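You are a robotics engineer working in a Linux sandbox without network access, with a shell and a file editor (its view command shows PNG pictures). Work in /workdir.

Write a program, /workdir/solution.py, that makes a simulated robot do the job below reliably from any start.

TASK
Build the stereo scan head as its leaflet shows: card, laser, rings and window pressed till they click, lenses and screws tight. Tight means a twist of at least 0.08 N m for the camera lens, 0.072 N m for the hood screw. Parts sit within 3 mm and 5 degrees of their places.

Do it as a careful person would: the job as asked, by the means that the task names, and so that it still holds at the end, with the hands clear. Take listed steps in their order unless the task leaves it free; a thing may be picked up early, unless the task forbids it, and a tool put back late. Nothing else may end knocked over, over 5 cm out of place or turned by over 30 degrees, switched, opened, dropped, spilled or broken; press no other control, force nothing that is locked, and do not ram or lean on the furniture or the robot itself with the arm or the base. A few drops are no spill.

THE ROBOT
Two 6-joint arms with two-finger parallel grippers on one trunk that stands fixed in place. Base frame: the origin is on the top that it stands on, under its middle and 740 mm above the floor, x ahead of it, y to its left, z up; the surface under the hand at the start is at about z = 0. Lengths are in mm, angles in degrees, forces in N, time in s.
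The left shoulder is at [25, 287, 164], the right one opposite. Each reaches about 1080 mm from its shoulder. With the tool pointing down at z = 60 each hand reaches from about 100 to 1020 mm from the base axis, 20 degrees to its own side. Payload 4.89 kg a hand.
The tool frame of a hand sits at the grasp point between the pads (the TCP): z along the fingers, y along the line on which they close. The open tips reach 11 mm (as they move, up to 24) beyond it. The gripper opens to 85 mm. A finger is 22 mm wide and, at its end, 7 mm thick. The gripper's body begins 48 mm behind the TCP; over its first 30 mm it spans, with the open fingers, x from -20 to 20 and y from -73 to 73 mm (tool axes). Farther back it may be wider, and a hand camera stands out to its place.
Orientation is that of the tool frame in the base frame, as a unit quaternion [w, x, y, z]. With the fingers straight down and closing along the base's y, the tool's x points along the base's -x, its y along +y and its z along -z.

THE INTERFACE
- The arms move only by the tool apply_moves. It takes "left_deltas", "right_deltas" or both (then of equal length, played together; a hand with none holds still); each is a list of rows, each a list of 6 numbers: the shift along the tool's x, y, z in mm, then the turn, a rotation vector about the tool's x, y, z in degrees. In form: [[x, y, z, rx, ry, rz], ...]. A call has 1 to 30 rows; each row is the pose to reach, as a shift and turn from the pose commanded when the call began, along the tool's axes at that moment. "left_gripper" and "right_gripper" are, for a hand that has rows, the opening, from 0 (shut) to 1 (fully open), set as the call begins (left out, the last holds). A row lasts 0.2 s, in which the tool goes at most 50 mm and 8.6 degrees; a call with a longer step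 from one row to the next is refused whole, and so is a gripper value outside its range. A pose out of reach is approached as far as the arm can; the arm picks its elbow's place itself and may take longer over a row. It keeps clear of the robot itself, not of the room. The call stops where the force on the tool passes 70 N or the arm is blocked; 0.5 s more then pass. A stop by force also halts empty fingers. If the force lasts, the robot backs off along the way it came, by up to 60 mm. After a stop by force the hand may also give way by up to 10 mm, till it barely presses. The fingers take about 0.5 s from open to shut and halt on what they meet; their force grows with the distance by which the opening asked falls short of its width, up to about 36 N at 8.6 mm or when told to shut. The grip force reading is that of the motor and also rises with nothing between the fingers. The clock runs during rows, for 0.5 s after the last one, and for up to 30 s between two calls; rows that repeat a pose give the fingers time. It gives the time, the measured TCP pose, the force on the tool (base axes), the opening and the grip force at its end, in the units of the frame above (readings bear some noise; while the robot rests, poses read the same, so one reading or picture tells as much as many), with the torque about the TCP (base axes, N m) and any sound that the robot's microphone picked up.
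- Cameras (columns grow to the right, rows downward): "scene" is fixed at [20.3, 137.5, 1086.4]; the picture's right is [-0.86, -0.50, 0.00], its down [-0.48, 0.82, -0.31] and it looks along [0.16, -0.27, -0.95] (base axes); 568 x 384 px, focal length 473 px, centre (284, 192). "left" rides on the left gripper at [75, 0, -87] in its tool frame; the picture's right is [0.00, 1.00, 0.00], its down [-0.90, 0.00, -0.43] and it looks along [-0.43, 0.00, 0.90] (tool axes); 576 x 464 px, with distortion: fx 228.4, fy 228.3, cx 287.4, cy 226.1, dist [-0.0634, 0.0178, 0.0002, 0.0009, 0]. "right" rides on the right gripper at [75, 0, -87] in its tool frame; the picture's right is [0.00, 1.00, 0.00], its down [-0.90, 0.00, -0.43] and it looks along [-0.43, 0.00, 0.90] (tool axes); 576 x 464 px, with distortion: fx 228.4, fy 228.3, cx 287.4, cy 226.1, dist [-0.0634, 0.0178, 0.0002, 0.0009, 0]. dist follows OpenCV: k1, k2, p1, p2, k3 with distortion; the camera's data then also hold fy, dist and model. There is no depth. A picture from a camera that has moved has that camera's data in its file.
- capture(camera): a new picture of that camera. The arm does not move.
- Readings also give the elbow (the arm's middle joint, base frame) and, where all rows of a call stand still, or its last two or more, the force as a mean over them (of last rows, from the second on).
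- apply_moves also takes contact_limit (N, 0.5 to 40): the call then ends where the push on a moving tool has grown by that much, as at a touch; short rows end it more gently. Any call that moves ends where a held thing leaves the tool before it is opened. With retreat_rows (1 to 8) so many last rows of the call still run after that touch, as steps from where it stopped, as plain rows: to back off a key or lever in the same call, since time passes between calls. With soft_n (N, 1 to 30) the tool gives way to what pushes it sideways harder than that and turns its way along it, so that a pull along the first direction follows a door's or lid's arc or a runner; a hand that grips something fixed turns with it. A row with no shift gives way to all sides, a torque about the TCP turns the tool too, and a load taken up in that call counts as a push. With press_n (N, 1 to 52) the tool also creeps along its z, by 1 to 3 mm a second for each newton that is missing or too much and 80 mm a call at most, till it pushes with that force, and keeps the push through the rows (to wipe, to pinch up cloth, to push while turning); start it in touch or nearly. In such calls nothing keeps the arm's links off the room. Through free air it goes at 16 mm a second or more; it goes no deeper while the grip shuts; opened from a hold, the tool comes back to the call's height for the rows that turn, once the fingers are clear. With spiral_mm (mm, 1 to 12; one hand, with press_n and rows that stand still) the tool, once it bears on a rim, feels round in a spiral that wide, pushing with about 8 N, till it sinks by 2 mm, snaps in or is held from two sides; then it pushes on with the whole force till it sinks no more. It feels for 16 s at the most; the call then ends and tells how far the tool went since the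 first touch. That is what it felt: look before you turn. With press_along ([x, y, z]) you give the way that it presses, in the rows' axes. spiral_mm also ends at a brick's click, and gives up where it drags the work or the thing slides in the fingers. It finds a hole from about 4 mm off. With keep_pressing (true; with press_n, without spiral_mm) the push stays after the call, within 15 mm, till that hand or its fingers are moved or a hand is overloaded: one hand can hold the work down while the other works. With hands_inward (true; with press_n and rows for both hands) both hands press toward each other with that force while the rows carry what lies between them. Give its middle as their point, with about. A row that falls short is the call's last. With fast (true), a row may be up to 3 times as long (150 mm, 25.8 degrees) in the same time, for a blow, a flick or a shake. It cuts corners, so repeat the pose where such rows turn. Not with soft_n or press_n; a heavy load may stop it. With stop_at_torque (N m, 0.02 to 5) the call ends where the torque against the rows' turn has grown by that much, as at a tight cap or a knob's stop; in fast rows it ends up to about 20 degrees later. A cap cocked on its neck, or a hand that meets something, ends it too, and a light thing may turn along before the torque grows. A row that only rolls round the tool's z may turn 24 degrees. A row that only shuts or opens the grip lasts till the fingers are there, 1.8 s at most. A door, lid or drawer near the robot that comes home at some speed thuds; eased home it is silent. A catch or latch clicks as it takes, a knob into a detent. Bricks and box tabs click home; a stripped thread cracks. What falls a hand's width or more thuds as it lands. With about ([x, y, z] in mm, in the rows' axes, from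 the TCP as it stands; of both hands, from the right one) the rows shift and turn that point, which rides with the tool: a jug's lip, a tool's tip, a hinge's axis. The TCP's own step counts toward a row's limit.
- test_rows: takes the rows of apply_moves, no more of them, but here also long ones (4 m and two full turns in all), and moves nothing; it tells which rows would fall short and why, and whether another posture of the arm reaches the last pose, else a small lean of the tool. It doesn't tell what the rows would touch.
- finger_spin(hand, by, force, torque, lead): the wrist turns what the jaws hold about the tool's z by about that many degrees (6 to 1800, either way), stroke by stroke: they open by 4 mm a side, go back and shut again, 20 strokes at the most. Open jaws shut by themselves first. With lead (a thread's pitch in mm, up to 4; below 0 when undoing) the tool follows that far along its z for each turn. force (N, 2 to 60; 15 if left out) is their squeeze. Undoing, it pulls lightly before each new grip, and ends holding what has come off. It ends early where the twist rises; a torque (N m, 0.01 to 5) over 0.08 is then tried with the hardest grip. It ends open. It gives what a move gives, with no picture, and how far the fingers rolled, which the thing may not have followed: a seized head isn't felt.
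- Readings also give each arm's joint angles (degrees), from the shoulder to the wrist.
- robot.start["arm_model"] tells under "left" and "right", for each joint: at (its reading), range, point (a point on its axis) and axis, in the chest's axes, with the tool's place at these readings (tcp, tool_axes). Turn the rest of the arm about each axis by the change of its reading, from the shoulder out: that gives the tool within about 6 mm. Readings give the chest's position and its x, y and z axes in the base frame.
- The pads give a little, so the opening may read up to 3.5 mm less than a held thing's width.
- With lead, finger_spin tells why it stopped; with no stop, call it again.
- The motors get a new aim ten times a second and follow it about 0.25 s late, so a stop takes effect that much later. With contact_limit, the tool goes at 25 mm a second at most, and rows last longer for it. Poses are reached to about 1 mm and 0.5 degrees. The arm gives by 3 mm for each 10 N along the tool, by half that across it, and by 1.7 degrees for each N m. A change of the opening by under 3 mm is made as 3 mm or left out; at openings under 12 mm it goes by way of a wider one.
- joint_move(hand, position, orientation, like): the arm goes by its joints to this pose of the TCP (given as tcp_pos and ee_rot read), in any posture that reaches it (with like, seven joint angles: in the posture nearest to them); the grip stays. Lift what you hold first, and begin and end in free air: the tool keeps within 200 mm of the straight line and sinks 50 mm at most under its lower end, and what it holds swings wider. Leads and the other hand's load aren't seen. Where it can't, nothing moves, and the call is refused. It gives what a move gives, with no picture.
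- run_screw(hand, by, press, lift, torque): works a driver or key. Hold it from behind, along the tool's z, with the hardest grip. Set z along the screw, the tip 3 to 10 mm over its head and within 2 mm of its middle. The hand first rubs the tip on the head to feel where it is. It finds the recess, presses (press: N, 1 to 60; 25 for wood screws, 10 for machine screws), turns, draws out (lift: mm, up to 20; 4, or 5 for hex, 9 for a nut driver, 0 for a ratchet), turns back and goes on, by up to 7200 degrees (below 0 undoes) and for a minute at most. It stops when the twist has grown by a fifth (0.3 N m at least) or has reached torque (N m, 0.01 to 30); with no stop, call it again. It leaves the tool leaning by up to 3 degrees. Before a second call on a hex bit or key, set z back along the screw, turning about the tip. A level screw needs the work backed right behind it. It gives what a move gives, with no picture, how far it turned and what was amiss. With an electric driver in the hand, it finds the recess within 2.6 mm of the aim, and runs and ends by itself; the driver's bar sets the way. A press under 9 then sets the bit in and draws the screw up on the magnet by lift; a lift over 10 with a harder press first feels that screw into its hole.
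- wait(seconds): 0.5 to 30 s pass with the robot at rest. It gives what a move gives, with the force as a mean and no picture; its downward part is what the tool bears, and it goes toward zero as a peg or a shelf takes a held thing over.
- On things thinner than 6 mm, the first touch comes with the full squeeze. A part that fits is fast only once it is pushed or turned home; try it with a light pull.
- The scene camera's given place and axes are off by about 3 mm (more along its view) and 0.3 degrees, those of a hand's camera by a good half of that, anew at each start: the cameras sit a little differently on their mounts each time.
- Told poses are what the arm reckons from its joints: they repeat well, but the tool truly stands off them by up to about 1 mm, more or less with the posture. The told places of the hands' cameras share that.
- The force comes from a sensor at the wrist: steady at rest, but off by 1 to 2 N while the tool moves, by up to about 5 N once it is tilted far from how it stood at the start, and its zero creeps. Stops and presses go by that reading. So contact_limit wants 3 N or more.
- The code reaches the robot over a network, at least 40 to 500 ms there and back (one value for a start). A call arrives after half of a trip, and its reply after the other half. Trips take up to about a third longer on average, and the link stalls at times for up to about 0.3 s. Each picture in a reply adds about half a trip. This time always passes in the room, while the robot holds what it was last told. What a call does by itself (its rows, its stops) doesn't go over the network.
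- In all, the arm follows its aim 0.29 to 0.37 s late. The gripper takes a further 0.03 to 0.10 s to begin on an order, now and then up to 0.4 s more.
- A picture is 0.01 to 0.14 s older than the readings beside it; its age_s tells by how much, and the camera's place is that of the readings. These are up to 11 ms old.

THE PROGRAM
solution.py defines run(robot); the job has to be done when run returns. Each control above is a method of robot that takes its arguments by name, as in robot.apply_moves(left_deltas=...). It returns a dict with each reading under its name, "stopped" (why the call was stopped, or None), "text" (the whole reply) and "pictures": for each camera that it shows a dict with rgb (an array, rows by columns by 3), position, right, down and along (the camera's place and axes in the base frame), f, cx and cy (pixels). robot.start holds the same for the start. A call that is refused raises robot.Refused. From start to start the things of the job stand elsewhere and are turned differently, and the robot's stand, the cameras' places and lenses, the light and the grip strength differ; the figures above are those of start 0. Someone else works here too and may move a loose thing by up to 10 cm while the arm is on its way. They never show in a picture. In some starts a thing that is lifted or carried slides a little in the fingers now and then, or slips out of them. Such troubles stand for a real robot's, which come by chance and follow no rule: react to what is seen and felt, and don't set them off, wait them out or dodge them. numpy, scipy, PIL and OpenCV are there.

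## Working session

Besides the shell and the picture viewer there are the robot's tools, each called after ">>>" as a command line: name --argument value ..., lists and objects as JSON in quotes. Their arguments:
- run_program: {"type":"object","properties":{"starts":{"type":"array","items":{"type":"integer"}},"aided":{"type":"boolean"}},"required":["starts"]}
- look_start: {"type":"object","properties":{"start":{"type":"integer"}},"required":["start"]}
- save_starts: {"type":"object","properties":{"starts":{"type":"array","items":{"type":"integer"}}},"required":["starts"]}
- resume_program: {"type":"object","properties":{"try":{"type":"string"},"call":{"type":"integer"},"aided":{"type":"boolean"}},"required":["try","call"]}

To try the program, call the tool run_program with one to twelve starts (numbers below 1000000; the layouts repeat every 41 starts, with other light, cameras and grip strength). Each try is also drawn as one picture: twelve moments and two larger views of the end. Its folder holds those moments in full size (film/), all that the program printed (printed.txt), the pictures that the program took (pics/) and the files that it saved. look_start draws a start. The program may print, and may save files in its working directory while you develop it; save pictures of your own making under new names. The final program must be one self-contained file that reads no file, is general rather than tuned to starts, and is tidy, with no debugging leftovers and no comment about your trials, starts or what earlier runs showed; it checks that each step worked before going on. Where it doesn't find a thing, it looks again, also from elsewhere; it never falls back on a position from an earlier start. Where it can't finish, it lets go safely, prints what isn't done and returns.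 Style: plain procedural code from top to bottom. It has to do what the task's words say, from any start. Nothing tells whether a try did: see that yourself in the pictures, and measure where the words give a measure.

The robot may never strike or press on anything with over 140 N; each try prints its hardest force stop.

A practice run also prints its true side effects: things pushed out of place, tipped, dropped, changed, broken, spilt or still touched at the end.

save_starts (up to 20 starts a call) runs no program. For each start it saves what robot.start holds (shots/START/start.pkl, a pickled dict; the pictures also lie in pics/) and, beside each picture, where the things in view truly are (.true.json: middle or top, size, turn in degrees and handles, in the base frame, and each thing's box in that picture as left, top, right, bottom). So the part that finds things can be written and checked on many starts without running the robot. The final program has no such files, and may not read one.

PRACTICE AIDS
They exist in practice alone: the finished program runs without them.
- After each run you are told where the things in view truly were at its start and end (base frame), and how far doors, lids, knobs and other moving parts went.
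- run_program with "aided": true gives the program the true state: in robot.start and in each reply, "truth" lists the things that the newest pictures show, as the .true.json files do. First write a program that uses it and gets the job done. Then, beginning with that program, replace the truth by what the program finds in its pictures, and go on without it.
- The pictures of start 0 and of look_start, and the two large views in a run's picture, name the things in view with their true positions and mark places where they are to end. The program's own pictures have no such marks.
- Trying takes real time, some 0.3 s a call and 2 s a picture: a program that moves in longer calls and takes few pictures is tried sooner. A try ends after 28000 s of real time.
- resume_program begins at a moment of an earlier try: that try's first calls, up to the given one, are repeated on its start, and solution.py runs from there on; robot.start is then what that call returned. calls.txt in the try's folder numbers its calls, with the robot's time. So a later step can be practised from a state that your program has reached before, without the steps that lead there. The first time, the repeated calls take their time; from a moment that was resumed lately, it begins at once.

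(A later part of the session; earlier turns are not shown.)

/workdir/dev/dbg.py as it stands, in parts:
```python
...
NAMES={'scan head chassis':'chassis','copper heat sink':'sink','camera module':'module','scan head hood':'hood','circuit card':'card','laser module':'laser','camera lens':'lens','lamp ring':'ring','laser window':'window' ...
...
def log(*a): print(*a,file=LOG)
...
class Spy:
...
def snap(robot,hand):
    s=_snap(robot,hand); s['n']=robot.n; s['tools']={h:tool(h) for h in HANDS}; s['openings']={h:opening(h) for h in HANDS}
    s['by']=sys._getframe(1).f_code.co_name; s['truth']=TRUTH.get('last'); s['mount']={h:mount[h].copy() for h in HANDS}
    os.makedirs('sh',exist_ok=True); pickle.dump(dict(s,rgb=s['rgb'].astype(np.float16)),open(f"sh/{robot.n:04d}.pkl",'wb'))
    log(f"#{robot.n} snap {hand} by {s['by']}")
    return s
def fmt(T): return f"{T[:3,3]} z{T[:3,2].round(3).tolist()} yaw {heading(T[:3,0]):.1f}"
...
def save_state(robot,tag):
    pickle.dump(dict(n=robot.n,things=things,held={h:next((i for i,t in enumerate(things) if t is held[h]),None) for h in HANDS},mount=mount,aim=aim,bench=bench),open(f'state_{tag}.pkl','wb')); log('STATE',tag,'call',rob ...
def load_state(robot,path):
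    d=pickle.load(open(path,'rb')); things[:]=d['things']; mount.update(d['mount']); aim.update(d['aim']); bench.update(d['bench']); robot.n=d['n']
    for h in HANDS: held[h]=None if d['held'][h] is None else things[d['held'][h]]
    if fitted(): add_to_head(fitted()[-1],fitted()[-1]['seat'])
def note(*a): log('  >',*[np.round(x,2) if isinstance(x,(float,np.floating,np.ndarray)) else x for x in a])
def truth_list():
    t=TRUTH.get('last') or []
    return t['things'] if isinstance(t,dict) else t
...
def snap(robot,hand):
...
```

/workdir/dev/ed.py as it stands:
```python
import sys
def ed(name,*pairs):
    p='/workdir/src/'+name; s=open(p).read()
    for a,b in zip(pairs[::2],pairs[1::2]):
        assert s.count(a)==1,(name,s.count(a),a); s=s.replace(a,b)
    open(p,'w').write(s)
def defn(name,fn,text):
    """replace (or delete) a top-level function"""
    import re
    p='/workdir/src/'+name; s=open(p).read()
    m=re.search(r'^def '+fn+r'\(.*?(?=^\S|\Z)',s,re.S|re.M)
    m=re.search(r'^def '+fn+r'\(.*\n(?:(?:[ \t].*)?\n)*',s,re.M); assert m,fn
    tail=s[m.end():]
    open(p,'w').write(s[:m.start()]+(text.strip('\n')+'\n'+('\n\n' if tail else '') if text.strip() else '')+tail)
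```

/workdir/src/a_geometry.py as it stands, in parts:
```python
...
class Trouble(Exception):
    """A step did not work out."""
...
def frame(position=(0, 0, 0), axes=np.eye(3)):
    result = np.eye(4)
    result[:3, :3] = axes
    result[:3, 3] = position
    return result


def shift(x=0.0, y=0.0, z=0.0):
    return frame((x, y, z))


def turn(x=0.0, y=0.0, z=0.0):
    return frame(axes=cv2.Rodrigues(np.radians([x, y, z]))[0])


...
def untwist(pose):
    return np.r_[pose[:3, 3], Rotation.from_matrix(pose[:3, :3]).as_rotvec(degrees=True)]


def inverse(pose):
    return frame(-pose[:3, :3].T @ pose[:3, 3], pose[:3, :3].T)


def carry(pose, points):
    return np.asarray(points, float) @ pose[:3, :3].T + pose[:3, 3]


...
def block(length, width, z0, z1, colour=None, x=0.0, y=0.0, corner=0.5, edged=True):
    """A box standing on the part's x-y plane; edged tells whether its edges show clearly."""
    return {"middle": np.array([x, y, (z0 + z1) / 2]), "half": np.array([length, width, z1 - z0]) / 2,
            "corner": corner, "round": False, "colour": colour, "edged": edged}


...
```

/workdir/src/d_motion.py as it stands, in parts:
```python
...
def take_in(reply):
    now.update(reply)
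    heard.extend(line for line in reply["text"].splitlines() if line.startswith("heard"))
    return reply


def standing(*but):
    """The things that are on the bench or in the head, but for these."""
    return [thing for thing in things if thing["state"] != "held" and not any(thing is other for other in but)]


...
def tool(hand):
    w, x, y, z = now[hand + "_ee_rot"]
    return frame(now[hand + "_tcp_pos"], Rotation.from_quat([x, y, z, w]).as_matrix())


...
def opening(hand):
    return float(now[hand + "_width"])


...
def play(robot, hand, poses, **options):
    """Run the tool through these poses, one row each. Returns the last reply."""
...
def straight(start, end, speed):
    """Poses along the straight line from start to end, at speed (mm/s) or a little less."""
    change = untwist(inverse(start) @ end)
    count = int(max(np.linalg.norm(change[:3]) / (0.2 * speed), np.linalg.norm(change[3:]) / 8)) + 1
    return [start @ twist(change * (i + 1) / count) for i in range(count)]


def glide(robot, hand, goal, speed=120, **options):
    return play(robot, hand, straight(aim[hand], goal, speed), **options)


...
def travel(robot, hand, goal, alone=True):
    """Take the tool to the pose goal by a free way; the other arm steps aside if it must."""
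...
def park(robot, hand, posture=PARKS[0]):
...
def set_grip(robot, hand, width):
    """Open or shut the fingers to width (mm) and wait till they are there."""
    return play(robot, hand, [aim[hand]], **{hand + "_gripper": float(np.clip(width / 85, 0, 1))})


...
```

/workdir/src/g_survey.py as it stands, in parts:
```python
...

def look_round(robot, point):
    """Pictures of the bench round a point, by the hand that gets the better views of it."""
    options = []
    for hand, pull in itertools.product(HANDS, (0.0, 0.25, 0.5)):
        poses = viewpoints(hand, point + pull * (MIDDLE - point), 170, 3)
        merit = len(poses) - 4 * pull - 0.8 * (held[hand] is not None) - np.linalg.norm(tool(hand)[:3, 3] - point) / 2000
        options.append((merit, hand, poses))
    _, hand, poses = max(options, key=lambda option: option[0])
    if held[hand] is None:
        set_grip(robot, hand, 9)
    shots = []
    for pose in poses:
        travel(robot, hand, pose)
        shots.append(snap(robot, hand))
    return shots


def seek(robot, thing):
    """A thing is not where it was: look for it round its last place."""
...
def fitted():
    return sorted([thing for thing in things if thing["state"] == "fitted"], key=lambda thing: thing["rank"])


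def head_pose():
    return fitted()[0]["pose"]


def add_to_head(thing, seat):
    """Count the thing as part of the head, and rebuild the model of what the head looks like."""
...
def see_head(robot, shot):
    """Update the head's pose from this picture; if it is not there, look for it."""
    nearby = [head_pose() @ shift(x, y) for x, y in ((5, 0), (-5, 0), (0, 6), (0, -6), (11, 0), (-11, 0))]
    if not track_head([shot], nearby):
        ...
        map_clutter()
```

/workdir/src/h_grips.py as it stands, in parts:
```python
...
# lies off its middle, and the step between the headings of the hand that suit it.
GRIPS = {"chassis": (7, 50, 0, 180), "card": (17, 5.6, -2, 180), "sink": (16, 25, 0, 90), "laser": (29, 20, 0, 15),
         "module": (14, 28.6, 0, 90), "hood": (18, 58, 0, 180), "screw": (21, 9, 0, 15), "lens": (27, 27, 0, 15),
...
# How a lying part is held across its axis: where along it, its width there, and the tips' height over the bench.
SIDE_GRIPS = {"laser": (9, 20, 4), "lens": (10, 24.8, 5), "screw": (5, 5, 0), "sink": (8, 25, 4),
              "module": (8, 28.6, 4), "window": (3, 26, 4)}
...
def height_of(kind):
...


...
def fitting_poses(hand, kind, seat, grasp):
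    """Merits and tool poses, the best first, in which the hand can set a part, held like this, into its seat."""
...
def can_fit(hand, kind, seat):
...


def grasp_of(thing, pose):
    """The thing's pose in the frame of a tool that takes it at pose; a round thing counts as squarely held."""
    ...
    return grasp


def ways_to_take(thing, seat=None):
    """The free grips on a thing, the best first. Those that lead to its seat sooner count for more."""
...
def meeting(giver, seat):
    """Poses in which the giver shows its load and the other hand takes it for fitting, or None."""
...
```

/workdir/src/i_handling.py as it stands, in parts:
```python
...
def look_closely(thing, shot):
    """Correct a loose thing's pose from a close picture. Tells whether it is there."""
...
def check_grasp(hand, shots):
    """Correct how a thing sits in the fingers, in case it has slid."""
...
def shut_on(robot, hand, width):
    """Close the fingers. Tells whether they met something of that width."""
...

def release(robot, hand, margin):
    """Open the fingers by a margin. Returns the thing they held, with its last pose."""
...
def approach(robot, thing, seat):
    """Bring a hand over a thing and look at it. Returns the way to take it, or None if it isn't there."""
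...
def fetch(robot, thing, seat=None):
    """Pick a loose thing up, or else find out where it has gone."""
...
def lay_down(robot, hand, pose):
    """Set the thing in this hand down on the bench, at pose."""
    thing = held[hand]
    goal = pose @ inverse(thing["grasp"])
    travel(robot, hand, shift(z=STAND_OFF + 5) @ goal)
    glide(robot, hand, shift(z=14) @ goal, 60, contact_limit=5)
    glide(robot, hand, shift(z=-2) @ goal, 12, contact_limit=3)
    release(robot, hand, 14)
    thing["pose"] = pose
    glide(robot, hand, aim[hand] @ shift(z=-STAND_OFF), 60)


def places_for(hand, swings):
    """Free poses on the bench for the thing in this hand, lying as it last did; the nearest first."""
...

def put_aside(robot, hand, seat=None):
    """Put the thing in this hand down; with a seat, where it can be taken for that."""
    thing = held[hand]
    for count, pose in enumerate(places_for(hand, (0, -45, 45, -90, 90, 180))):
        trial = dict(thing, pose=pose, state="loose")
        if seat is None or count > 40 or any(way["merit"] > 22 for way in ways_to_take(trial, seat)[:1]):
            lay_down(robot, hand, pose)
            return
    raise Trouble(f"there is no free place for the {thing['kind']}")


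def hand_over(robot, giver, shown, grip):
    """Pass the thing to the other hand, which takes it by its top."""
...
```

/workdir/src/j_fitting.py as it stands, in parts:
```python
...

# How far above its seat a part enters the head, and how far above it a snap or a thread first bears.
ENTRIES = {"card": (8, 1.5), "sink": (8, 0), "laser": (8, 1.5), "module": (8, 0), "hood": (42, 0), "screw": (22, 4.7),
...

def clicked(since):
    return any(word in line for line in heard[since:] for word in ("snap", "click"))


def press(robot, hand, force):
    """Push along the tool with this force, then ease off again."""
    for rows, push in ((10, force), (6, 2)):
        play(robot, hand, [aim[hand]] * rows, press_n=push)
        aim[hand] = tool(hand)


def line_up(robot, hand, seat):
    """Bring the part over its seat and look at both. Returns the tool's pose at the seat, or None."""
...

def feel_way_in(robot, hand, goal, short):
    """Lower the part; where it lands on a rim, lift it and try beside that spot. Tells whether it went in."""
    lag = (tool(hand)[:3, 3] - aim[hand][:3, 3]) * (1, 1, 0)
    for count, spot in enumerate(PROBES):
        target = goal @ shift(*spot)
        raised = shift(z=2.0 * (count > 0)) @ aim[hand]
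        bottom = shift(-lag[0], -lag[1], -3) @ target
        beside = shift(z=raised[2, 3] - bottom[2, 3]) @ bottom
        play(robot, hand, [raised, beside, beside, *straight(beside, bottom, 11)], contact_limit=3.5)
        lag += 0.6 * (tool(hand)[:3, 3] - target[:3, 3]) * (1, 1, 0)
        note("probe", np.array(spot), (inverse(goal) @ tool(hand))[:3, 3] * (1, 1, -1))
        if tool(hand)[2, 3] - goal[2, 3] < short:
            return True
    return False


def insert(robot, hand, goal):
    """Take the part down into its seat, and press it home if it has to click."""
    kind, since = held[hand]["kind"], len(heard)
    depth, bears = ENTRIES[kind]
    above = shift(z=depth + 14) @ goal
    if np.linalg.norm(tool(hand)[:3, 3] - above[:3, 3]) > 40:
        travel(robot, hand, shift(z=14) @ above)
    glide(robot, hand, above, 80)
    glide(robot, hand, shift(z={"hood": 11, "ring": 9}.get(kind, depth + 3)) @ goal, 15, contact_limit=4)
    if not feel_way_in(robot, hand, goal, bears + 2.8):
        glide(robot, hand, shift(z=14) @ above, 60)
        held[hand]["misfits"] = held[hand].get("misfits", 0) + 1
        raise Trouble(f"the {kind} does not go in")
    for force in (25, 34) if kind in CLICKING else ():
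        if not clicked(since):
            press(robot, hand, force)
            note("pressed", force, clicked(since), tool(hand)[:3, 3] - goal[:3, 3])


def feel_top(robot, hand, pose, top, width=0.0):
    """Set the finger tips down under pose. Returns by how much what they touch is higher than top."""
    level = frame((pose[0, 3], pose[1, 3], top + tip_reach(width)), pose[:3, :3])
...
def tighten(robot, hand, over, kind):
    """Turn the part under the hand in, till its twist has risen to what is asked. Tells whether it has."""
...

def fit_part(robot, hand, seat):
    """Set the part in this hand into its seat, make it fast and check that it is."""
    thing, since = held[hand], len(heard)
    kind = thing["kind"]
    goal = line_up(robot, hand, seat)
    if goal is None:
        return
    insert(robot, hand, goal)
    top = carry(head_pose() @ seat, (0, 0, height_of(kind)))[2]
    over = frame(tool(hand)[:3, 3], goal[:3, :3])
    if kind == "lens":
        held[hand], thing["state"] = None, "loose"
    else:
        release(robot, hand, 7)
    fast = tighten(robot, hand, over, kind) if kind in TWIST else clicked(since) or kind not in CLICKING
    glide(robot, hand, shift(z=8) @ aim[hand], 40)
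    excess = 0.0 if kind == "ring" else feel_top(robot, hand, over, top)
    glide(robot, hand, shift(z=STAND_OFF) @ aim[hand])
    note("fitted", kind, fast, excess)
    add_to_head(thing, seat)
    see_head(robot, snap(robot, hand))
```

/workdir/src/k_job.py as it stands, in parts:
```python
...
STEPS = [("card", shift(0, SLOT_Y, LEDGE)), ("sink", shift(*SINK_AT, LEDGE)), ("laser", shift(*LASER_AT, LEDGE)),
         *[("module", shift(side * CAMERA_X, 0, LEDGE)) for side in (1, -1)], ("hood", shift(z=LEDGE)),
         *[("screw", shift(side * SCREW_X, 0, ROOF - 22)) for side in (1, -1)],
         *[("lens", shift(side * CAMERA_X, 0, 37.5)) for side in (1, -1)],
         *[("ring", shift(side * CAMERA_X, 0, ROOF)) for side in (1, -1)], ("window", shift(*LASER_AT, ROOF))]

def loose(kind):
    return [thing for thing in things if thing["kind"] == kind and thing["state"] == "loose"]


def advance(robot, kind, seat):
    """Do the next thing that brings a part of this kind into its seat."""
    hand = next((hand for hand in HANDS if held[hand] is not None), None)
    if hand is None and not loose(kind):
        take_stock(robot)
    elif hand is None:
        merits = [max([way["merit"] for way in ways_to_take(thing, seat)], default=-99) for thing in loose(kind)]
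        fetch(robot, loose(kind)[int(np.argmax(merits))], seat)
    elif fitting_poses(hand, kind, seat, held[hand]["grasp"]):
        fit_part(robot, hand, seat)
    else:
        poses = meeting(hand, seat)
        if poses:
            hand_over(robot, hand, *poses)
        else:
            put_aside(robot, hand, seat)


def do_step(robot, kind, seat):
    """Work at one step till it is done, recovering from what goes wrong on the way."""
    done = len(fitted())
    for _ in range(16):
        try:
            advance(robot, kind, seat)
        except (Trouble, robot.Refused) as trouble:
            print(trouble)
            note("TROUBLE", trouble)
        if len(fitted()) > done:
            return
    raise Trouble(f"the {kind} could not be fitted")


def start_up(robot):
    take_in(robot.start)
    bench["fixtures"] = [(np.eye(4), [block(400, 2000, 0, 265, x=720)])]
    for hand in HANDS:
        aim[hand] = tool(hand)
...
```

```bash
cd /workdir && cp solution.py dev/full.py && cat > solution.py <<'EOF'
exec(open('/workdir/dev/dbg.py').read())
def profile(robot,hand,goal,z0,z1,step=0.5):
    for z in np.arange(z0,z1,-step):
        T=shift(z=z)@goal
        rows=[untwist(inverse(aim[hand])@T)]*4
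        r=take_in(robot.r.apply_moves(**{hand+'_deltas':np.round(rows,3).tolist()})); aim[hand]=T
        mf=[l for l in r['text'].split('\n') if 'mean force' in l and l.startswith(hand)]
        log(f"z {z:.1f}",np.round((inverse(goal)@tool(hand))[:3,3]*(1,1,-1),2),mf,r[hand+'_wrist_torque'],[l for l in r['text'].split('\n') if l.startswith('heard')])
def run(robot):
    robot=Spy(robot); take_in(robot.start); load_state(robot,'/workdir/runs/025_start8/state_stock.pkl')
    kind,seat=STEPS[0]
    fetch(robot,loose(kind)[0],seat); hand='right'
    goal=line_up(robot,hand,seat)
    log(json.dumps([t for t in truth_list() if NAMES.get(t['name']) in('card','chassis')]))
    log(fmt(head_pose()),fmt(goal))
    glide(robot,hand,shift(z=22)@goal,80); glide(robot,hand,shift(z=11)@goal,15)
    g=goal@shift(0.5,-0.2)
    glide(robot,hand,shift(z=9.5)@g,15)
    profile(robot,hand,g,9,-5)
    snap(robot,hand)
EOF
```

```text
(no output)
```

>>> resume_program --try "025_start8" --call 76 --aided true

```text
start 8: the program ran to its end; ended at 183 s after 43 calls; force stops 0; side effects: sh card is still touched; picture: runs/026_start8/film.png
truly, at the start (base frame, mm): scan head chassis middle [320.0, -96.0, 23.0], turned -91.0 degrees; copper heat sink middle [88.0, -236.0, 17.0], turned 144.0 degrees; camera module middle [248.0, 71.0, 18.0], turned -16.0 degrees; camera module middle [191.0, -19.0, 18.0], turned 64.0 degrees; scan head hood middle [405.0, -100.0, 25.0], turned -87.0 degrees; circuit card middle [435.0, -304.0, 22.0], turned -89.0 degrees; laser module middle [500.0, -240.0, 10.0], turned 157.0 degrees; camera lens middle [279.0, -256.0, 13.0], turned 112.0 degrees; camera lens middle [116.0, -101.0, 13.0], turned -50.0 degrees;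 hood screw middle [526.0, -360.0, 3.0], turned -134.0 degrees; lamp ring middle [535.0, 195.0, 6.0], turned -47.0 degrees; hood screw middle [511.0, -300.0, 3.0], turned -179.0 degrees; lamp ring middle [128.0, 69.0, 6.0], turned 146.0 degrees; laser window middle [246.0, -193.0, 8.0], turned -149.0 degrees; scan head leaflet middle [642.0, -100.0, 133.0], turned -90.0 degrees; cross screwdriver middle [496.0, -64.0, 15.0], turned -82.0 degrees
truly, at the end (base frame, mm): scan head chassis middle [320.0, -97.0, 23.0], turned -91.0 degrees; copper heat sink middle [88.0, -236.0, 17.0], turned 144.0 degrees; camera module middle [248.0, 71.0, 18.0], turned -16.0 degrees; camera module middle [191.0, -19.0, 18.0], turned 64.0 degrees; scan head hood middle [405.0, -100.0, 25.0], turned -87.0 degrees; circuit card middle [337.0, -97.0, 24.0], turned -91.0 degrees; laser module middle [500.0, -240.0, 10.0], turned 157.0 degrees; camera lens middle [279.0, -256.0, 13.0], turned 112.0 degrees; camera lens middle [116.0, -101.0, 13.0], turned -50.0 degrees; hood screw middle [526.0, -360.0, 3.0], turned -134.0 degrees; lamp ring middle [535.0, 195.0, 6.0], turned -47.0 degrees; hood screw middle [511.0, -300.0, 3.0], turned -179.0 degrees; lamp ring middle [128.0, 69.0, 6.0], turned 146.0 degrees; laser window middle [246.0, -193.0, 8.0], turned -149.0 degrees; cross screwdriver middle [496.0, -64.0, 15.0], turned -82.0 degrees; card and screw holder middle [413.0, -304.0, 8.0], turned -89.0 degrees
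```

```bash
cd /workdir && dev/lg 026 700 | tail -42
```

```text
  TRUE held card off in tool axes [ 0.9  1.6 -0.2] tilt 0 believed 0.2
  > grasp card [0.69 0.63 0.56 0.52 0.59 0.58 0.67] 54 [-0.44  0.23  0.05 -0.01  0.01  0.83]
#86 132.0 {'right': 10} r:[336.8, -96.3, 93.7] F[0.8, 0.2, 0.1] w5.6  
#87 snap right by line_up
  TRUE held card off in tool axes [-0.1  1.8  1.2] tilt 0 believed 0.2
  > grasp card [0.52 0.31 0.27 0.24 0.31 0.48 0.34] 56 [ 0.36  0.16  0.2  -0.08  0.11  0.47]
  > head 1.0 1 358 [-0.03  0.02  0.    0.    0.   -0.04]
[{"name": "scan head chassis", "centre": [320.0, -96.0, 23.0], "size": [234.0, 58.0, 46.0], "yaw": -91.0, "tilt": 0, "foot_top_z": [0.0, 46.0]}, {"name": "circuit card", "centre": [337.0, -96.0, 70.0], "size": [80.0, 6.0, 37.0], "yaw": -91.0, "tilt": 0, "foot_top_z": [51.0, 89.0]}]
[319.07 -95.88   0.  ] z[0.0, 0.0, 1.0] yaw -91.3 [336.37 -96.38  47.2 ] z[0.0, 0.0, -1.0] yaw -91.3
#88 133.7 {'right': 2} r:[336.7, -96.3, 68.9] F[-0.1, 0.9, 0.7] w5.6  
#89 135.3 {'right': 4} r:[336.9, -96.2, 58.4] F[0.5, 0.2, 0.3] w5.6  
#90 136.4 {'right': 1} r:[336.8, -97.3, 56.2] F[-0.2, 0.4, 0.2] w5.6  
z 9.0 [ 0.41 -0.35  9.  ] ['right_mean force: [-0.11, 0.42, 0.2]'] [-0.06, -0.01, 0.01] []
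z 8.5 [ 0.31 -0.25  8.2 ] ['right_mean force: [-0.1, 0.19, 1.11]'] [-0.07, 0.05, 0.01] []
z 8.0 [ 0.31 -0.25  8.2 ] ['right_mean force: [-0.02, 0.08, 1.23]'] [-0.04, 0.01, 0.01] []
z 7.5 [ 0.21 -0.25  8.1 ] ['right_mean force: [-0.49, 0.39, 3.15]'] [-0.18, -0.01, -0.01] []
z 7.0 [ 0.21 -0.25  8.1 ] ['right_mean force: [-0.47, 0.32, 3.15]'] [-0.2, 0.05, 0.0] []
z 6.5 [ 0.01 -0.54  6.6 ] ['right_mean force: [0.59, 0.81, 2.44]'] [-0.05, -0.04, 0.02] []
z 6.0 [ 0.01 -0.54  6.6 ] ['right_mean force: [0.67, 0.76, 2.22]'] [0.0, 0.05, 0.01] []
z 5.5 [ 0.01 -0.54  6.3 ] ['right_mean force: [0.26, 0.31, 2.82]'] [-0.06, 0.05, 0.02] []
z 5.0 [ 0.01 -0.54  6.1 ] ['right_mean force: [0.18, 0.17, 3.18]'] [-0.01, 0.02, 0.02] []
z 4.5 [-0.09 -0.44  5.7 ] ['right_mean force: [-0.07, -0.13, 5.21]'] [-0.02, 0.07, 0.02] []
z 4.0 [-0.09 -0.44  5.7 ] ['right_mean force: [-0.06, -0.16, 5.32]'] [-0.01, 0.03, 0.02] []
z 3.5 [-0.09 -0.44  5.5 ] ['right_mean force: [-0.32, -0.31, 6.15]'] [-0.04, 0.05, 0.01] []
z 3.0 [-0.09 -0.44  5.5 ] ['right_mean force: [-0.3, -0.28, 6.17]'] [-0.05, 0.07, 0.01] []
z 2.5 [ 0.11 -0.65  4.6 ] ['right_mean force: [-0.09, -0.43, 7.47]'] [-0.04, 0.08, 0.01] []
z 2.0 [ 0.11 -0.65  4.6 ] ['right_mean force: [-0.02, -0.4, 7.41]'] [-0.04, 0.07, 0.01] []
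z 1.5 [ 0.1  -0.75  4.2 ] ['right_mean force: [-0.43, -0.73, 8.57]'] [-0.02, 0.07, 0.0] []
z 1.0 [ 0.   -0.84  4.  ] ['right_mean force: [-0.56, -0.79, 9.05]'] [-0.03, 0.13, 0.0] []
z 0.5 [-0.1  -0.94  3.3 ] ['right_mean force: [-0.66, -1.21, 10.36]'] [0.04, 0.16, 0.01] []
z 0.0 [-0.1  -0.94  3.3 ] ['right_mean force: [-0.65, -1.25, 10.48]'] [0.03, 0.15, 0.01] []
z -0.5 [-0.1  -0.74  3.1 ] ['right_mean force: [0.95, -2.09, 11.07]'] [-0.02, 0.08, 0.02] []
z -1.0 [-0.2  -0.74  3.1 ] ['right_mean force: [1.0, -2.04, 11.07]'] [-0.03, 0.07, 0.02] []
z -1.5 [-0.11 -1.14  1.1 ] ['right_mean force: [-0.63, -1.1, 8.41]'] [0.0, 0.03, 0.02] ['heard: snap']
z -2.0 [-0.21 -1.14  1.1 ] ['right_mean force: [-0.64, -1.1, 8.29]'] [0.0, 0.06, 0.01] []
z -2.5 [-0.2  -1.04  1.  ] ['right_mean force: [0.87, -1.75, 8.25]'] [-0.02, 0.0, 0.01] []
z -3.0 [-0.3  -0.84  0.1 ] ['right_mean force: [0.76, -1.69, 9.08]'] [-0.05, -0.03, 0.03] []
z -3.5 [-0.3  -0.84  0.1 ] ['right_mean force: [0.68, -1.56, 9.1]'] [-0.07, -0.03, 0.03] []
z -4.0 [-0.3  -0.94 -0.  ] ['right_mean force: [-1.85, -1.39, 11.88]'] [-0.11, 0.07, 0.0] []
z -4.5 [-0.3  -0.84 -0.1 ] ['right_mean force: [-0.81, -2.31, 13.85]'] [-0.11, 0.04, 0.02] []
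#91 snap right by run
  TRUE held card off in tool axes [0.5 2.5 0.6] tilt 0 believed 0.2
```

```bash
cd /workdir && python - <<'EOF'
import sys; sys.path.insert(0,'dev')
from ed import *
ed('h_grips.py','"laser": (29, 20, 0, 15)','"laser": (20, 20, 0, 15)','"laser": (9, 20, 4)','"laser": (4, 20, 4)')
s=open('solution.py').read()
s=s.replace("state_stock","state_1").replace("STEPS[0]","STEPS[2]").replace("fetch(robot,loose(kind)[0],seat); hand='right'","advance(robot,kind,seat); advance(robot,kind,seat); hand=next(h for h in HANDS if held[h])").replace("'card','chassis'","'laser','chassis'").replace("g=goal@shift(0.5,-0.2)","g=goal").replace("9,-5)","9,-9,0.75)")
open('solution.py','w').write(s)
EOF
grep -E "probe|pressed|> top|fitted|strokes" /tmp/l.txt | tail -32 | cut -c1-100
```

```text
#1023 2421.7 finger_spin {'hand': 'left', 'by': 100, 'torque': 0.125, 'lead': 0.01} l:[333.1, -168.9
#1026 2432.5 finger_spin {'hand': 'left', 'by': 100, 'torque': 0.125, 'lead': 0.01} l:[332.7, -168.5
#1029 2448.4 finger_spin {'hand': 'left', 'by': 100, 'torque': 0.125, 'lead': 0.01} l:[332.4, -169.8
  > strokes 11
  > top -0.62
  > fitted lens True -0.62
  > probe [0. 0.] [-0.96  0.3   2.13]
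#1064 2523.3 finger_spin {'hand': 'left', 'by': 50.0, 'torque': 0.125, 'lead': 0.01} l:[328.0, -33.9
#1066 2533.2 finger_spin {'hand': 'left', 'by': 100, 'torque': 0.125, 'lead': 0.01} l:[328.1, -32.8,
#1069 2544.3 finger_spin {'hand': 'left', 'by': 100, 'torque': 0.125, 'lead': 0.01} l:[327.9, -33.2,
#1072 2555.7 finger_spin {'hand': 'left', 'by': 100, 'torque': 0.125, 'lead': 0.01} l:[328.3, -33.3,
#1075 2566.8 finger_spin {'hand': 'left', 'by': 100, 'torque': 0.125, 'lead': 0.01} l:[328.8, -33.1,
#1078 2578.1 finger_spin {'hand': 'left', 'by': 100, 'torque': 0.125, 'lead': 0.01} l:[328.3, -32.9,
#1081 2589.5 finger_spin {'hand': 'left', 'by': 100, 'torque': 0.125, 'lead': 0.01} l:[329.1, -33.5,
#1084 2600.2 finger_spin {'hand': 'left', 'by': 100, 'torque': 0.125, 'lead': 0.01} l:[329.0, -32.4,
#1087 2611.0 finger_spin {'hand': 'left', 'by': 100, 'torque': 0.125, 'lead': 0.01} l:[328.7, -34.1,
#1089 2621.3 finger_spin {'hand': 'left', 'by': 100, 'torque': 0.125, 'lead': 0.01} l:[329.2, -33.2,
#1092 2632.2 finger_spin {'hand': 'left', 'by': 100, 'torque': 0.125, 'lead': 0.01} l:[329.3, -33.4,
#1095 2648.6 finger_spin {'hand': 'left', 'by': 100, 'torque': 0.125, 'lead': 0.01} l:[328.5, -34.6,
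  > strokes 11
  > top -0.62
  > fitted lens True -0.62
  > probe [0. 0.] [0.3  0.42 0.8 ]
  > pressed 25 True [ 0.11 -0.09 -0.4 ]
  > fitted ring True 0.0
  > probe [0. 0.] [-0.13 -0.31  3.4 ]
  > pressed 25 True [ 0.01 -0.26 -1.2 ]
  > fitted ring True 0.0
  > probe [0. 0.] [0.21 0.18 3.7 ]
  > pressed 25 True [ 0.02 -0.15 -2.6 ]
  > top -0.82
  > fitted window True -0.82
```

>>> resume_program --try "025_start8" --call 245 --aided true

```text
start 8: the program ran to its end; ended at 553 s after 52 calls; force stops 0; side effects: sh laser is still touched; picture: runs/027_start8/film.png
truly, at the start (base frame, mm): scan head chassis middle [320.0, -96.0, 23.0], turned -91.0 degrees; copper heat sink middle [88.0, -236.0, 17.0], turned 144.0 degrees; camera module middle [248.0, 71.0, 18.0], turned -16.0 degrees; camera module middle [191.0, -19.0, 18.0], turned 64.0 degrees; scan head hood middle [405.0, -100.0, 25.0], turned -87.0 degrees; circuit card middle [435.0, -304.0, 22.0], turned -89.0 degrees; laser module middle [500.0, -240.0, 10.0], turned 157.0 degrees; camera lens middle [279.0, -256.0, 13.0], turned 112.0 degrees; camera lens middle [116.0, -101.0, 13.0], turned -50.0 degrees; hood screw middle [526.0, -360.0, 3.0], turned -134.0 degrees; lamp ring middle [535.0, 195.0, 6.0], turned -47.0 degrees; hood screw middle [511.0, -300.0, 3.0], turned -179.0 degrees; lamp ring middle [128.0, 69.0, 6.0], turned 146.0 degrees; laser window middle [246.0, -193.0, 8.0], turned -149.0 degrees; scan head leaflet middle [642.0, -100.0, 133.0], turned -90.0 degrees; cross screwdriver middle [496.0, -64.0, 15.0], turned -82.0 degrees
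truly, at the end (base frame, mm): scan head chassis middle [317.0, -102.0, 23.0], turned -92.0 degrees; copper heat sink middle [309.0, -80.0, 23.0], turned -91.0 degrees; camera module middle [248.0, 71.0, 18.0], turned -16.0 degrees; camera module middle [191.0, -19.0, 18.0], turned 64.0 degrees; scan head hood middle [405.0, -100.0, 25.0], turned -87.0 degrees; circuit card middle [334.0, -103.0, 24.0], turned -92.0 degrees; laser module middle [312.0, -122.0, 27.0], turned 91.0 degrees; camera lens middle [279.0, -256.0, 13.0], turned 112.0 degrees; camera lens middle [116.0, -101.0, 13.0], turned -50.0 degrees; lamp ring middle [535.0, 195.0, 6.0], turned -47.0 degrees; lamp ring middle [128.0, 69.0, 6.0], turned 146.0 degrees; laser window middle [246.0, -193.0, 8.0], turned -149.0 degrees; cross screwdriver middle [496.0, -64.0, 15.0], turned -82.0 degrees; card and screw holder middle [412.0, -304.0, 8.0], turned -89.0 degrees; scan head leaflet middle [642.0, -100.0, 133.0], turned -90.0 degrees; thumb screw middle [323.0, 222.0, 39.0], turned -90.0 degrees
```

```bash
cd /workdir && dev/lg 027 170 | tail -42 | sed "s/right_mean force//; s/left_mean force//"
```

```text
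  > handover [ 0.21 -0.06 -0.14  0.14  0.14  0.22]
#264 497.2 {'right': 1, 'right_gripper': 0.0} r:[312.7, 63.6, 131.9] F[-1.5, 1.3, 1.0] w20.0  
#265 498.4 {'left': 1, 'left_gripper': 0.3764705882352941} l:[348.9, 84.5, 116.5] F[-0.7, -0.5, 0.2] w32.4  
#266 500.0 {'right': 4} r:[282.4, 46.4, 167.3] F[-1.5, 1.6, -0.2] w20.0  
#267 504.8 {'left': 18} l:[428.8, 515.2, 468.8] F[0.0, -0.5, -0.7] w32.4  
#268 508.4 {'right': 14} r:[311.2, -122.2, 96.4] F[0.1, 1.7, -1.1] w20.0  
#269 snap right by line_up
  TRUE held laser off in tool axes [-0.1 -0.2  1. ] tilt 0 believed 0.2
  > grasp laser [0.87 0.8  0.18 0.03 0.8  0.34 0.53] 34 [-0.48 -0.03 -0.04  0.02 -1.68  0.  ]
  > passed 0.66 [-0.62  0.    0.    0.    0.   -0.  ]
  > head 0.77 7 443 [-0.36 -0.57  0.    0.    0.   -0.19]
[{"name": "scan head chassis", "centre": [316.0, -103.0, 23.0], "size": [234.0, 58.0, 46.0], "yaw": -92.0, "tilt": 0, "foot_top_z": [0.0, 46.0]}, {"name": "laser module",
[ 315.42 -102.69    0.  ] z[0.0, 0.0, 1.0] yaw -91.8 [ 311.42 -122.58   50.34] z[-0.0, -0.0, -1.0] yaw -1.8
#270 510.3 {'right': 2} r:[311.1, -123.1, 72.4] F[0.1, 1.5, -0.9] w20.0  
#271 512.0 {'right': 4} r:[311.3, -123.0, 61.5] F[-0.2, 1.3, -0.8] w20.0  
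#272 513.0 {'right': 1} r:[311.2, -122.9, 60.1] F[-0.4, 1.3, -0.5] w20.0  
z 9.0 [-0.    0.52  8.56] [': [-0.05, 1.56, -0.56]'] [-0.24, -0.02, 0.02] []
z 8.2 [-0.    0.52  8.56] [': [-0.08, 1.53, -0.56]'] [-0.22, -0.03, 0.01] []
z 7.5 [-0.01  0.22  7.96] [': [0.11, 1.88, 0.32]'] [-0.11, 0.0, 0.01] []
z 6.8 [-0.01  0.22  7.46] [': [-0.06, 1.34, 1.09]'] [-0.1, 0.04, 0.02] []
z 6.0 [-0.01  0.32  7.06] [': [-0.12, 1.02, 2.01]'] [-0.14, 0.06, 0.01] []
z 5.2 [-0.12  0.12  6.36] [': [-0.45, 0.93, 3.53]'] [-0.18, 0.04, 0.01] []
z 4.5 [-0.12  0.12  6.16] [': [-0.66, 0.79, 4.65]'] [-0.22, 0.08, 0.01] []
z 3.8 [-0.02  0.02  5.86] [': [-1.15, 0.44, 6.95]'] [-0.25, 0.1, 0.02] []
z 3.0 [0.08 0.02 5.76] [': [-1.3, 0.32, 7.77]'] [-0.16, 0.01, 0.01] []
z 2.2 [0.09 0.22 4.86] [': [-1.37, 0.24, 8.46]'] [-0.21, 0.1, 0.02] []
z 1.5 [0.09 0.22 4.46] [': [-1.62, 0.11, 9.83]'] [-0.18, 0.14, 0.02] []
z 0.8 [0.18 0.11 4.36] [': [-1.7, 0.04, 10.55]'] [-0.23, 0.03, 0.02] []
z 0.0 [-0.02 -0.08  4.06] [': [-2.08, -0.23, 12.64]'] [-0.21, 0.11, 0.02] []
z -0.8 [-0.02 -0.08  3.86] [': [-2.25, -0.34, 13.49]'] [-0.21, 0.09, 0.01] []
z -1.5 [0.08 0.12 0.66] [': [-0.48, 0.72, 8.69]'] [-0.26, 0.18, 0.0] ['heard: snap']
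z -2.2 [0.18 0.11 0.66] [': [-0.27, 0.93, 8.15]'] [-0.25, 0.14, 0.02] []
z -3.0 [0.18 0.11 0.66] [': [-1.02, 0.48, 11.53]'] [-0.28, 0.17, 0.0] []
z -3.8 [0.18 0.11 0.66] [': [-1.67, 0.13, 14.43]'] [-0.27, 0.19, 0.03] []
z -4.5 [0.28 0.01 0.56] [': [-2.28, -0.27, 17.27]'] [-0.28, 0.23, -0.01] []
z -5.2 [0.28 0.01 0.56] [': [-2.22, -0.18, 17.29]'] [-0.28, 0.19, 0.0] []
z -6.0 [0.38 0.01 0.56] [': [-2.93, -0.69, 20.2]'] [-0.29, 0.28, 0.01] []
z -6.8 [ 0.48 -0.09  0.46] [': [-3.59, -1.07, 23.12]'] [-0.36, 0.26, 0.02] []
z -7.5 [ 0.58 -0.1   0.36] [': [-4.16, -1.43, 25.59]'] [-0.34, 0.25, 0.0] []
z -8.2 [ 0.68 -0.1   0.36] [': [-4.0, -1.28, 25.61]'] [-0.32, 0.22, 0.01] []
#273 snap right by run
  TRUE held laser off in tool axes [ 0.5 -0.5  0.3] tilt 0 believed 0.2
```

```bash
cd /workdir && cat > /tmp/e.py <<'EOF'
import sys; sys.path.insert(0,'dev')
from ed import *
s=open('src/j_fitting.py').read()
a=s.index('# How far above its seat'); b=s.index('def clicked')
s=s[:a]+'''# How far above its seat a part enters the head, and how far above it stops if it lands on the rim of its hole.
ENTRIES = {"card": (8, 8), "sink": (8, 8), "laser": (8, 8), "module": (8, 8), "hood": (42, 8), "screw": (22, 22),
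           "lens": (18, 9), "ring": (30, 6), "window": (6, 6)}
CLICKING = ("card", "laser", "ring", "window")
TWIST = {"screw": 0.11, "lens": 0.125}      # N m, with a reserve over what is asked


'''+s[b:]
open('src/j_fitting.py','w').write(s)
defn('j_fitting.py','press','''
def press(robot, hand, force):
    """Push along the tool with this force, then ease off again. Returns the tool's height under the push."""
    play(robot, hand, [aim[hand]] * (10 if force > 12 else 5), press_n=force)
    height = tool(hand)[2, 3]
    glide(robot, hand, shift(z=height - aim[hand][2, 3]) @ aim[hand], 60)
    return height
''')
defn('j_fitting.py','feel_way_in','''
def next_spot(tries, rim):
    """Where the hole most likely is (x, y in the tool's axes), after these tries: spot, landing, height."""
    spots = np.mgrid[-4:4.1:0.2, -3:3.1:0.2].reshape(2, -1).T
    odds = (1 + ((spots / (2.0, 1.5)) ** 2).sum(1)) ** -4.0
    for spot, landing, short in tries:
        aimed_at, hit = (np.exp(-(np.linalg.norm(spots - point, axis=1) / 0.6) ** 3) for point in (spot, landing))
        odds *= (1 - 0.3 * aimed_at) * (1 + 9 * hit if short < rim - 2.5 else 1 - 0.9 * hit)
    return spots[odds.argmax()]


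def feel_way_in(robot, hand, goal, kind):
    """Lower the part; where it lands on a rim, lift it and try beside that spot. Tells whether it went in."""
    rim, tries = ENTRIES[kind][1] - 0.5, []
    lag = (tool(hand)[:3, 3] - aim[hand][:3, 3]) * (1, 1, 0)
    for count in range(20):
        spot = next_spot(tries, rim)
        target = shift(*-lag) @ goal @ shift(*spot) @ turn(z=(0, 0.4, -0.4)[count % 3] * (count > 5))
        raised = shift(z=(ENTRIES[kind][1] + 2) * (count > 0)) @ aim[hand]
        beside = shift(z=raised[2, 3] - target[2, 3]) @ target
        play(robot, hand, [*straight(aim[hand], raised, 30), beside, beside,
                           *straight(beside, shift(z=-3) @ target, 11)], contact_limit=3.5)
        lag += 0.4 * (tool(hand)[:3, 3] - target[:3, 3] - lag) * (1, 1, 0)
        landing, short = (inverse(goal) @ tool(hand))[:2, 3], tool(hand)[2, 3] - goal[2, 3]
        touch = short
        rim = max(rim, short)
        if short > 1.5 and kind not in TWIST:
            short = press(robot, hand, 10) - goal[2, 3]
        note("probe", spot, landing, touch, short)
        if short < rim - 2:
            return True
        tries.append((spot, landing, short))
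    return False
''')
defn('j_fitting.py','insert','''
def insert(robot, hand, goal):
    """Take the part down into its seat, and press it home if it has to click."""
    thing, since = held[hand], len(heard)
    kind = thing["kind"]
    depth, rim = ENTRIES[kind]
    above = shift(z=depth + 16) @ goal
    if np.linalg.norm(tool(hand)[:3, 3] - above[:3, 3]) > 40:
        travel(robot, hand, shift(z=14) @ above)
    glide(robot, hand, above, 80, contact_limit=6)
    glide(robot, hand, shift(z=rim + 3) @ goal, 15, contact_limit=4)
    entered = feel_way_in(robot, hand, goal, kind)
    for force in (24, 32) if entered and kind in CLICKING else ():
        if not clicked(since):
            height = press(robot, hand, force)
            note("pressed", force, clicked(since), height - goal[2, 3])
    if not clicked(since) and (kind in CLICKING or not entered):
        glide(robot, hand, shift(z=depth + 30) @ aim[hand], 30)
        thing["misfit"] = True
        raise Trouble(f"the {kind} does not go in")
''')
defn('j_fitting.py','fit_part','''
def fit_part(robot, hand, seat):
    """Set the part in this hand into its seat, make it fast and check that it is."""
    thing = held[hand]
    kind = thing["kind"]
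    goal = line_up(robot, hand, seat)
    if goal is None:
        return
    insert(robot, hand, goal)
    top = carry(head_pose() @ seat, (0, 0, height_of(kind)))[2]
    over = frame((*tool(hand)[:2, 3], max(tool(hand)[2, 3], goal[2, 3])), goal[:3, :3])
    if kind == "lens":
        held[hand] = None
        thing.update(state="loose", pose=head_pose() @ seat)
    else:
        release(robot, hand, 7)
    fast = kind not in TWIST or tighten(robot, hand, over, kind)
    glide(robot, hand, shift(z=8) @ aim[hand], 40)
    excess = 0.0 if kind == "ring" else feel_top(robot, hand, over, top)
    if excess > 1.5 and kind not in TWIST:
        excess += press(robot, hand, 20) - tool(hand)[2, 3]
    glide(robot, hand, shift(z=STAND_OFF) @ aim[hand])
    note("fitted", kind, fast, excess)
    if not fast or abs(excess) > 2.5:
        thing.update(pose=shift(z=max(excess, 0)) @ head_pose() @ seat, misfit=True)
        raise Trouble(f"the {kind} does not sit as it should")
    add_to_head(thing, seat)
    see_head(robot, snap(robot, hand))
''')
EOF
python /tmp/e.py; grep -n "press_n" /tmp/l.txt | tail -6 | cut -c1-260; grep -B1 -A4 "press_n': 25" /tmp/l.txt | tail -8 | cut -c1-200; grep -h "ends where\|pressed\|push" runs/025_start8/log.txt | grep press_n | tail -1 | cut -c1-600
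```

```text
1809:#1116 2686.8 {'left': 10, 'press_n': 25} l:[333.2, -169.7, 70.5] F[-4.6, 5.2, 24.9] w52.0  | heard: snap 
1810:#1117 2688.9 {'left': 6, 'press_n': 2} l:[333.2, -169.8, 70.6] F[-0.9, -0.2, 2.4] w52.0  
1844:#1137 2725.8 {'left': 10, 'press_n': 25} l:[329.2, -33.9, 70.3] F[-4.9, 5.1, 23.7] w50.8  | heard: snap 
1845:#1138 2727.8 {'left': 6, 'press_n': 2} l:[329.2, -34.0, 70.3] F[-0.1, -0.3, 0.1] w50.8  
1879:#1158 2764.3 {'left': 10, 'press_n': 25} l:[327.9, -121.8, 72.9] F[-4.8, 6.0, 24.0] w26.8  | heard: snap 
1880:#1159 2766.3 {'left': 6, 'press_n': 2} l:[327.9, -121.8, 72.9] F[-0.2, 0.4, 0.0] w26.8  
#1140 2730.1 {'left': 1} l:[329.1, -33.5, 78.0] F[-0.4, -0.3, -0.7] w57.6  
--
  > probe [0. 0.] [0.21 0.18 3.7 ]
#1158 2764.3 {'left': 10, 'press_n': 25} l:[327.9, -121.8, 72.9] F[-4.8, 6.0, 24.0] w26.8  | heard: snap 
#1159 2766.3 {'left': 6, 'press_n': 2} l:[327.9, -121.8, 72.9] F[-0.2, 0.4, 0.0] w26.8  
  > pressed 25 True [ 0.02 -0.15 -2.6 ]
#1160 2767.6 {'left': 1, 'left_gripper': 0.39764705882352935} l:[328.0, -121.9, 72.5] F[-0.1, -0.5, 0.7] w34.0  
#1161 2768.6 {'left': 1} l:[327.7, -121.9, 79.8] F[-0.4, -0.3, -0.3] w34.0  
```

```bash
cd /workdir && cat > /tmp/e.py <<'EOF'
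import sys; sys.path.insert(0,'dev')
from ed import *
defn('j_fitting.py','press','''
def press(robot, hand, force):
    """Push along the tool with this force, then ease off again. Returns how far down that took the tool."""
    before = tool(hand)[2, 3]
    play(robot, hand, [aim[hand]] * (10 if force > 12 else 5), press_n=force)
    aim[hand] = tool(hand)
    sunk = before - tool(hand)[2, 3]
    play(robot, hand, [aim[hand]] * (6 if force > 12 else 3), press_n=1.5)
    aim[hand] = tool(hand)
    return sunk
''')
ed('j_fitting.py','short = press(robot, hand, 10) - goal[2, 3]','short -= press(robot, hand, 10)',
'''            height = press(robot, hand, force)
            note("pressed", force, clicked(since), height - goal[2, 3])''','''            press(robot, hand, force)
            note("pressed", force, clicked(since), tool(hand)[2, 3] - goal[2, 3])''',
'excess += press(robot, hand, 20) - tool(hand)[2, 3]','excess -= press(robot, hand, 20)')

defn('i_handling.py','fetch','''
def take(robot, thing, way):
    """Lower the hand over a thing, grip it and lift it."""
    hand, pose, kind = way["hand"], way["pose"], thing["kind"]
    if abs(opening(hand) - way["opening"]) > 3:
        set_grip(robot, hand, way["opening"])
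    glide(robot, hand, pose @ shift(z=-STAND_OFF + 8))
    glide(robot, hand, pose @ shift(z=-5), 40, contact_limit=5)
    if np.linalg.norm(tool(hand)[:3, 3] - pose[:3, 3]) < 7:
        glide(robot, hand, pose @ shift(z=4 if way["width"] < 5.5 else 0.3), 7, contact_limit=3)
    short = (inverse(tool(hand)) @ pose)[2, 3]
    note("short", short)
    if short > 2.5 or not shut_on(robot, hand, way["width"]):
        set_grip(robot, hand, way["opening"])
        glide(robot, hand, pose @ shift(z=-STAND_OFF), 60)
        raise Trouble(f"the {hand} hand missed the {kind}")
    thing.update(grasp=grasp_of(thing, pose @ shift(*(inverse(pose) @ tool(hand))[:3, 3] * (1, 0, 1))),
                 ground=pose @ grasp_of(thing, pose), state="held", width=opening(hand))
    thing.pop("holder", None)
    held[hand] = thing
    glide(robot, hand, pose @ shift(z=-STAND_OFF), 60)
    check_grasp(hand, [snap(robot, hand)])


def fetch(robot, thing, seat=None):
    """Pick a loose thing up, or else find out where it has gone."""
    way = None if thing.get("astray") else approach(robot, thing, seat)
    if way is None:
        seek(robot, thing)
    else:
        take(robot, thing, way)
''')
defn('i_handling.py','put_aside','''
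def put_aside(robot, hand, suits=lambda pose: True):
    """Put the thing in this hand down, if possible in a pose that suits."""
    places = places_for(hand, (0, -30, 30, -60, 60, -90, 90, 180))
    first = next(places, None)
    if first is None:
        raise Trouble(f"there is no free place for the {held[hand]['kind']}")
    lay_down(robot, hand, next(filter(suits, itertools.chain([first], itertools.islice(places, 120))), first))
''')
ed('i_handling.py','''    thing["pose"] = pose
    glide''','''    thing.update(pose=pose, misfit=False)
    glide''')
s=open('src/k_job.py').read()
a=s.index('def loose')
s=s[:a]+'''def loose(kind):
    return [thing for thing in things if thing["kind"] == kind and thing["state"] == "loose"]


def within_reach(pose):
    """Whether each step could be done by some hand, were the chassis at this pose."""
    kept = things[:]
    things[:] = [thing for thing in standing() if thing["kind"] != "chassis"]
    things.append({"kind": "chassis", "state": "fitted", "rank": 0, "pose": pose})
    for rank, (kind, seat) in enumerate(STEPS, 1):
        things[:] = [thing for thing in things if thing["kind"] != kind or thing["state"] != "loose"]
        able = any(can_fit(hand, kind, seat) for hand in HANDS)
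        things.append({"kind": kind, "state": "fitted", "rank": rank, "pose": pose @ seat})
        if not able:
            break
    things[:] = kept
    return able


def set_up_chassis(robot):
    """Do the next thing that leaves the chassis standing where the head can be built on it."""
    hand = next((hand for hand in HANDS if held[hand] is not None), None)
    if hand is not None:
        held[hand]["moved"] = True
        put_aside(robot, hand, within_reach)
    elif not loose("chassis"):
        take_stock(robot)
    else:
        chassis = loose("chassis")[0]
        if chassis.get("astray") or not look_closely(chassis, look_round(robot, chassis["pose"][:3, 3], 1)[0]):
            seek(robot, chassis)
        elif chassis.get("moved") or within_reach(chassis["pose"]) or not ways_to_take(chassis):
            add_to_head(chassis, shift())
        else:
            fetch(robot, chassis)


def advance(robot, kind, seat):
    """Do the next thing that brings a part of this kind into its seat."""
    hand = next((hand for hand in HANDS if held[hand] is not None), None)
    thing = held.get(hand)
    if hand is None and not loose(kind):
        take_stock(robot)
    elif hand is None:
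        merits = [max([way["merit"] for way in ways_to_take(thing, seat)], default=-99)
                  + 99 * bool(thing.get("misfit") or thing.get("astray")) for thing in loose(kind)]
        fetch(robot, loose(kind)[int(np.argmax(merits))], seat)
    elif not thing.get("misfit") and fitting_poses(hand, kind, seat, thing["grasp"]):
        fit_part(robot, hand, seat)
    else:
        poses = None if thing.get("misfit") else meeting(hand, seat)
        if poses:
            hand_over(robot, hand, *poses)
        else:
            put_aside(robot, hand, lambda pose: any(
                way["merit"] > 22 for way in ways_to_take(dict(thing, pose=pose, state="loose"), seat)))


def do_step(robot, kind, seat):
    """Work at one step till it is done, recovering from what goes wrong on the way. Tells whether it is."""
    done = len(fitted())
    for _ in range(24):
        try:
            if kind == "chassis":
                set_up_chassis(robot)
            else:
                advance(robot, kind, seat)
        except (Trouble, robot.Refused) as trouble:
            print(f"{trouble}; trying again")
            note("TROUBLE", trouble)
        if len(fitted()) > done:
            return True
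    return False


def start_up(robot):
    """Raise both hands, and count the far side of the bench as taken till it has been seen."""
    take_in(robot.start)
    bench["fixtures"] = [(np.eye(4), [block(400, 2000, 0, 265, x=720)])]
    for hand in HANDS:
        aim[hand] = tool(hand)
        glide(robot, hand, shift(z=max(345 - aim[hand][2, 3], 1)) @ aim[hand])


def clear_hands(robot):
    """Put down whatever is still held and take both hands out of the way."""
    for hand in HANDS:
        try:
            if held[hand] is not None:
                put_aside(robot, hand)
            park(robot, hand)
        except (Trouble, robot.Refused) as trouble:
            print(trouble)


def run(robot):
    start_up(robot)
    steps = [("chassis", shift()), *STEPS]
    while steps and do_step(robot, *steps[0]):
        print(f"{steps.pop(0)[0]}: done")
    clear_hands(robot)
    print("not done: " + ", ".join(kind for kind, _ in steps) if steps else "The scan head is built.")
'''
open('src/k_job.py','w').write(s)
ed('g_survey.py','def look_round(robot, point):','def look_round(robot, point, count=3):','MIDDLE - point), 170, 3)','MIDDLE - point), 170, count)')
EOF
python /tmp/e.py
cat > solution.py <<'EOF'
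exec(open('/workdir/dev/dbg.py').read())
exec(open('/workdir/dev/drive.py').read())
EOF
cat > dev/drive.py <<'EOF'
_ts=take_stock; CNT=[0]
def take_stock(robot):
    CNT[0]+=1
    if CNT[0]>3: raise SystemExit('too many surveys')
    _ts(robot)
_ds=do_step
def do_step(robot,kind,seat):
    i=len(fitted()); log('=====',i,kind,robot.n); ok=_ds(robot,kind,seat); save_state(robot,f'{i}'); return ok
_run=run
def run(robot):
    t=time.time(); _run(Spy(robot)); note('cpu',time.process_time(),'real',time.time()-t)
def resume(robot,path,last=99):
    robot=Spy(robot); take_in(robot.start); load_state(robot,path)
    steps=[("chassis", shift()), *STEPS][len(fitted()):last+1]
    while steps and do_step(robot,*steps[0]): steps.pop(0)
    clear_hands(robot); print('left',[k for k,_ in steps])
EOF
cp solution.py dev/full.py
```

```text
(no output)
```

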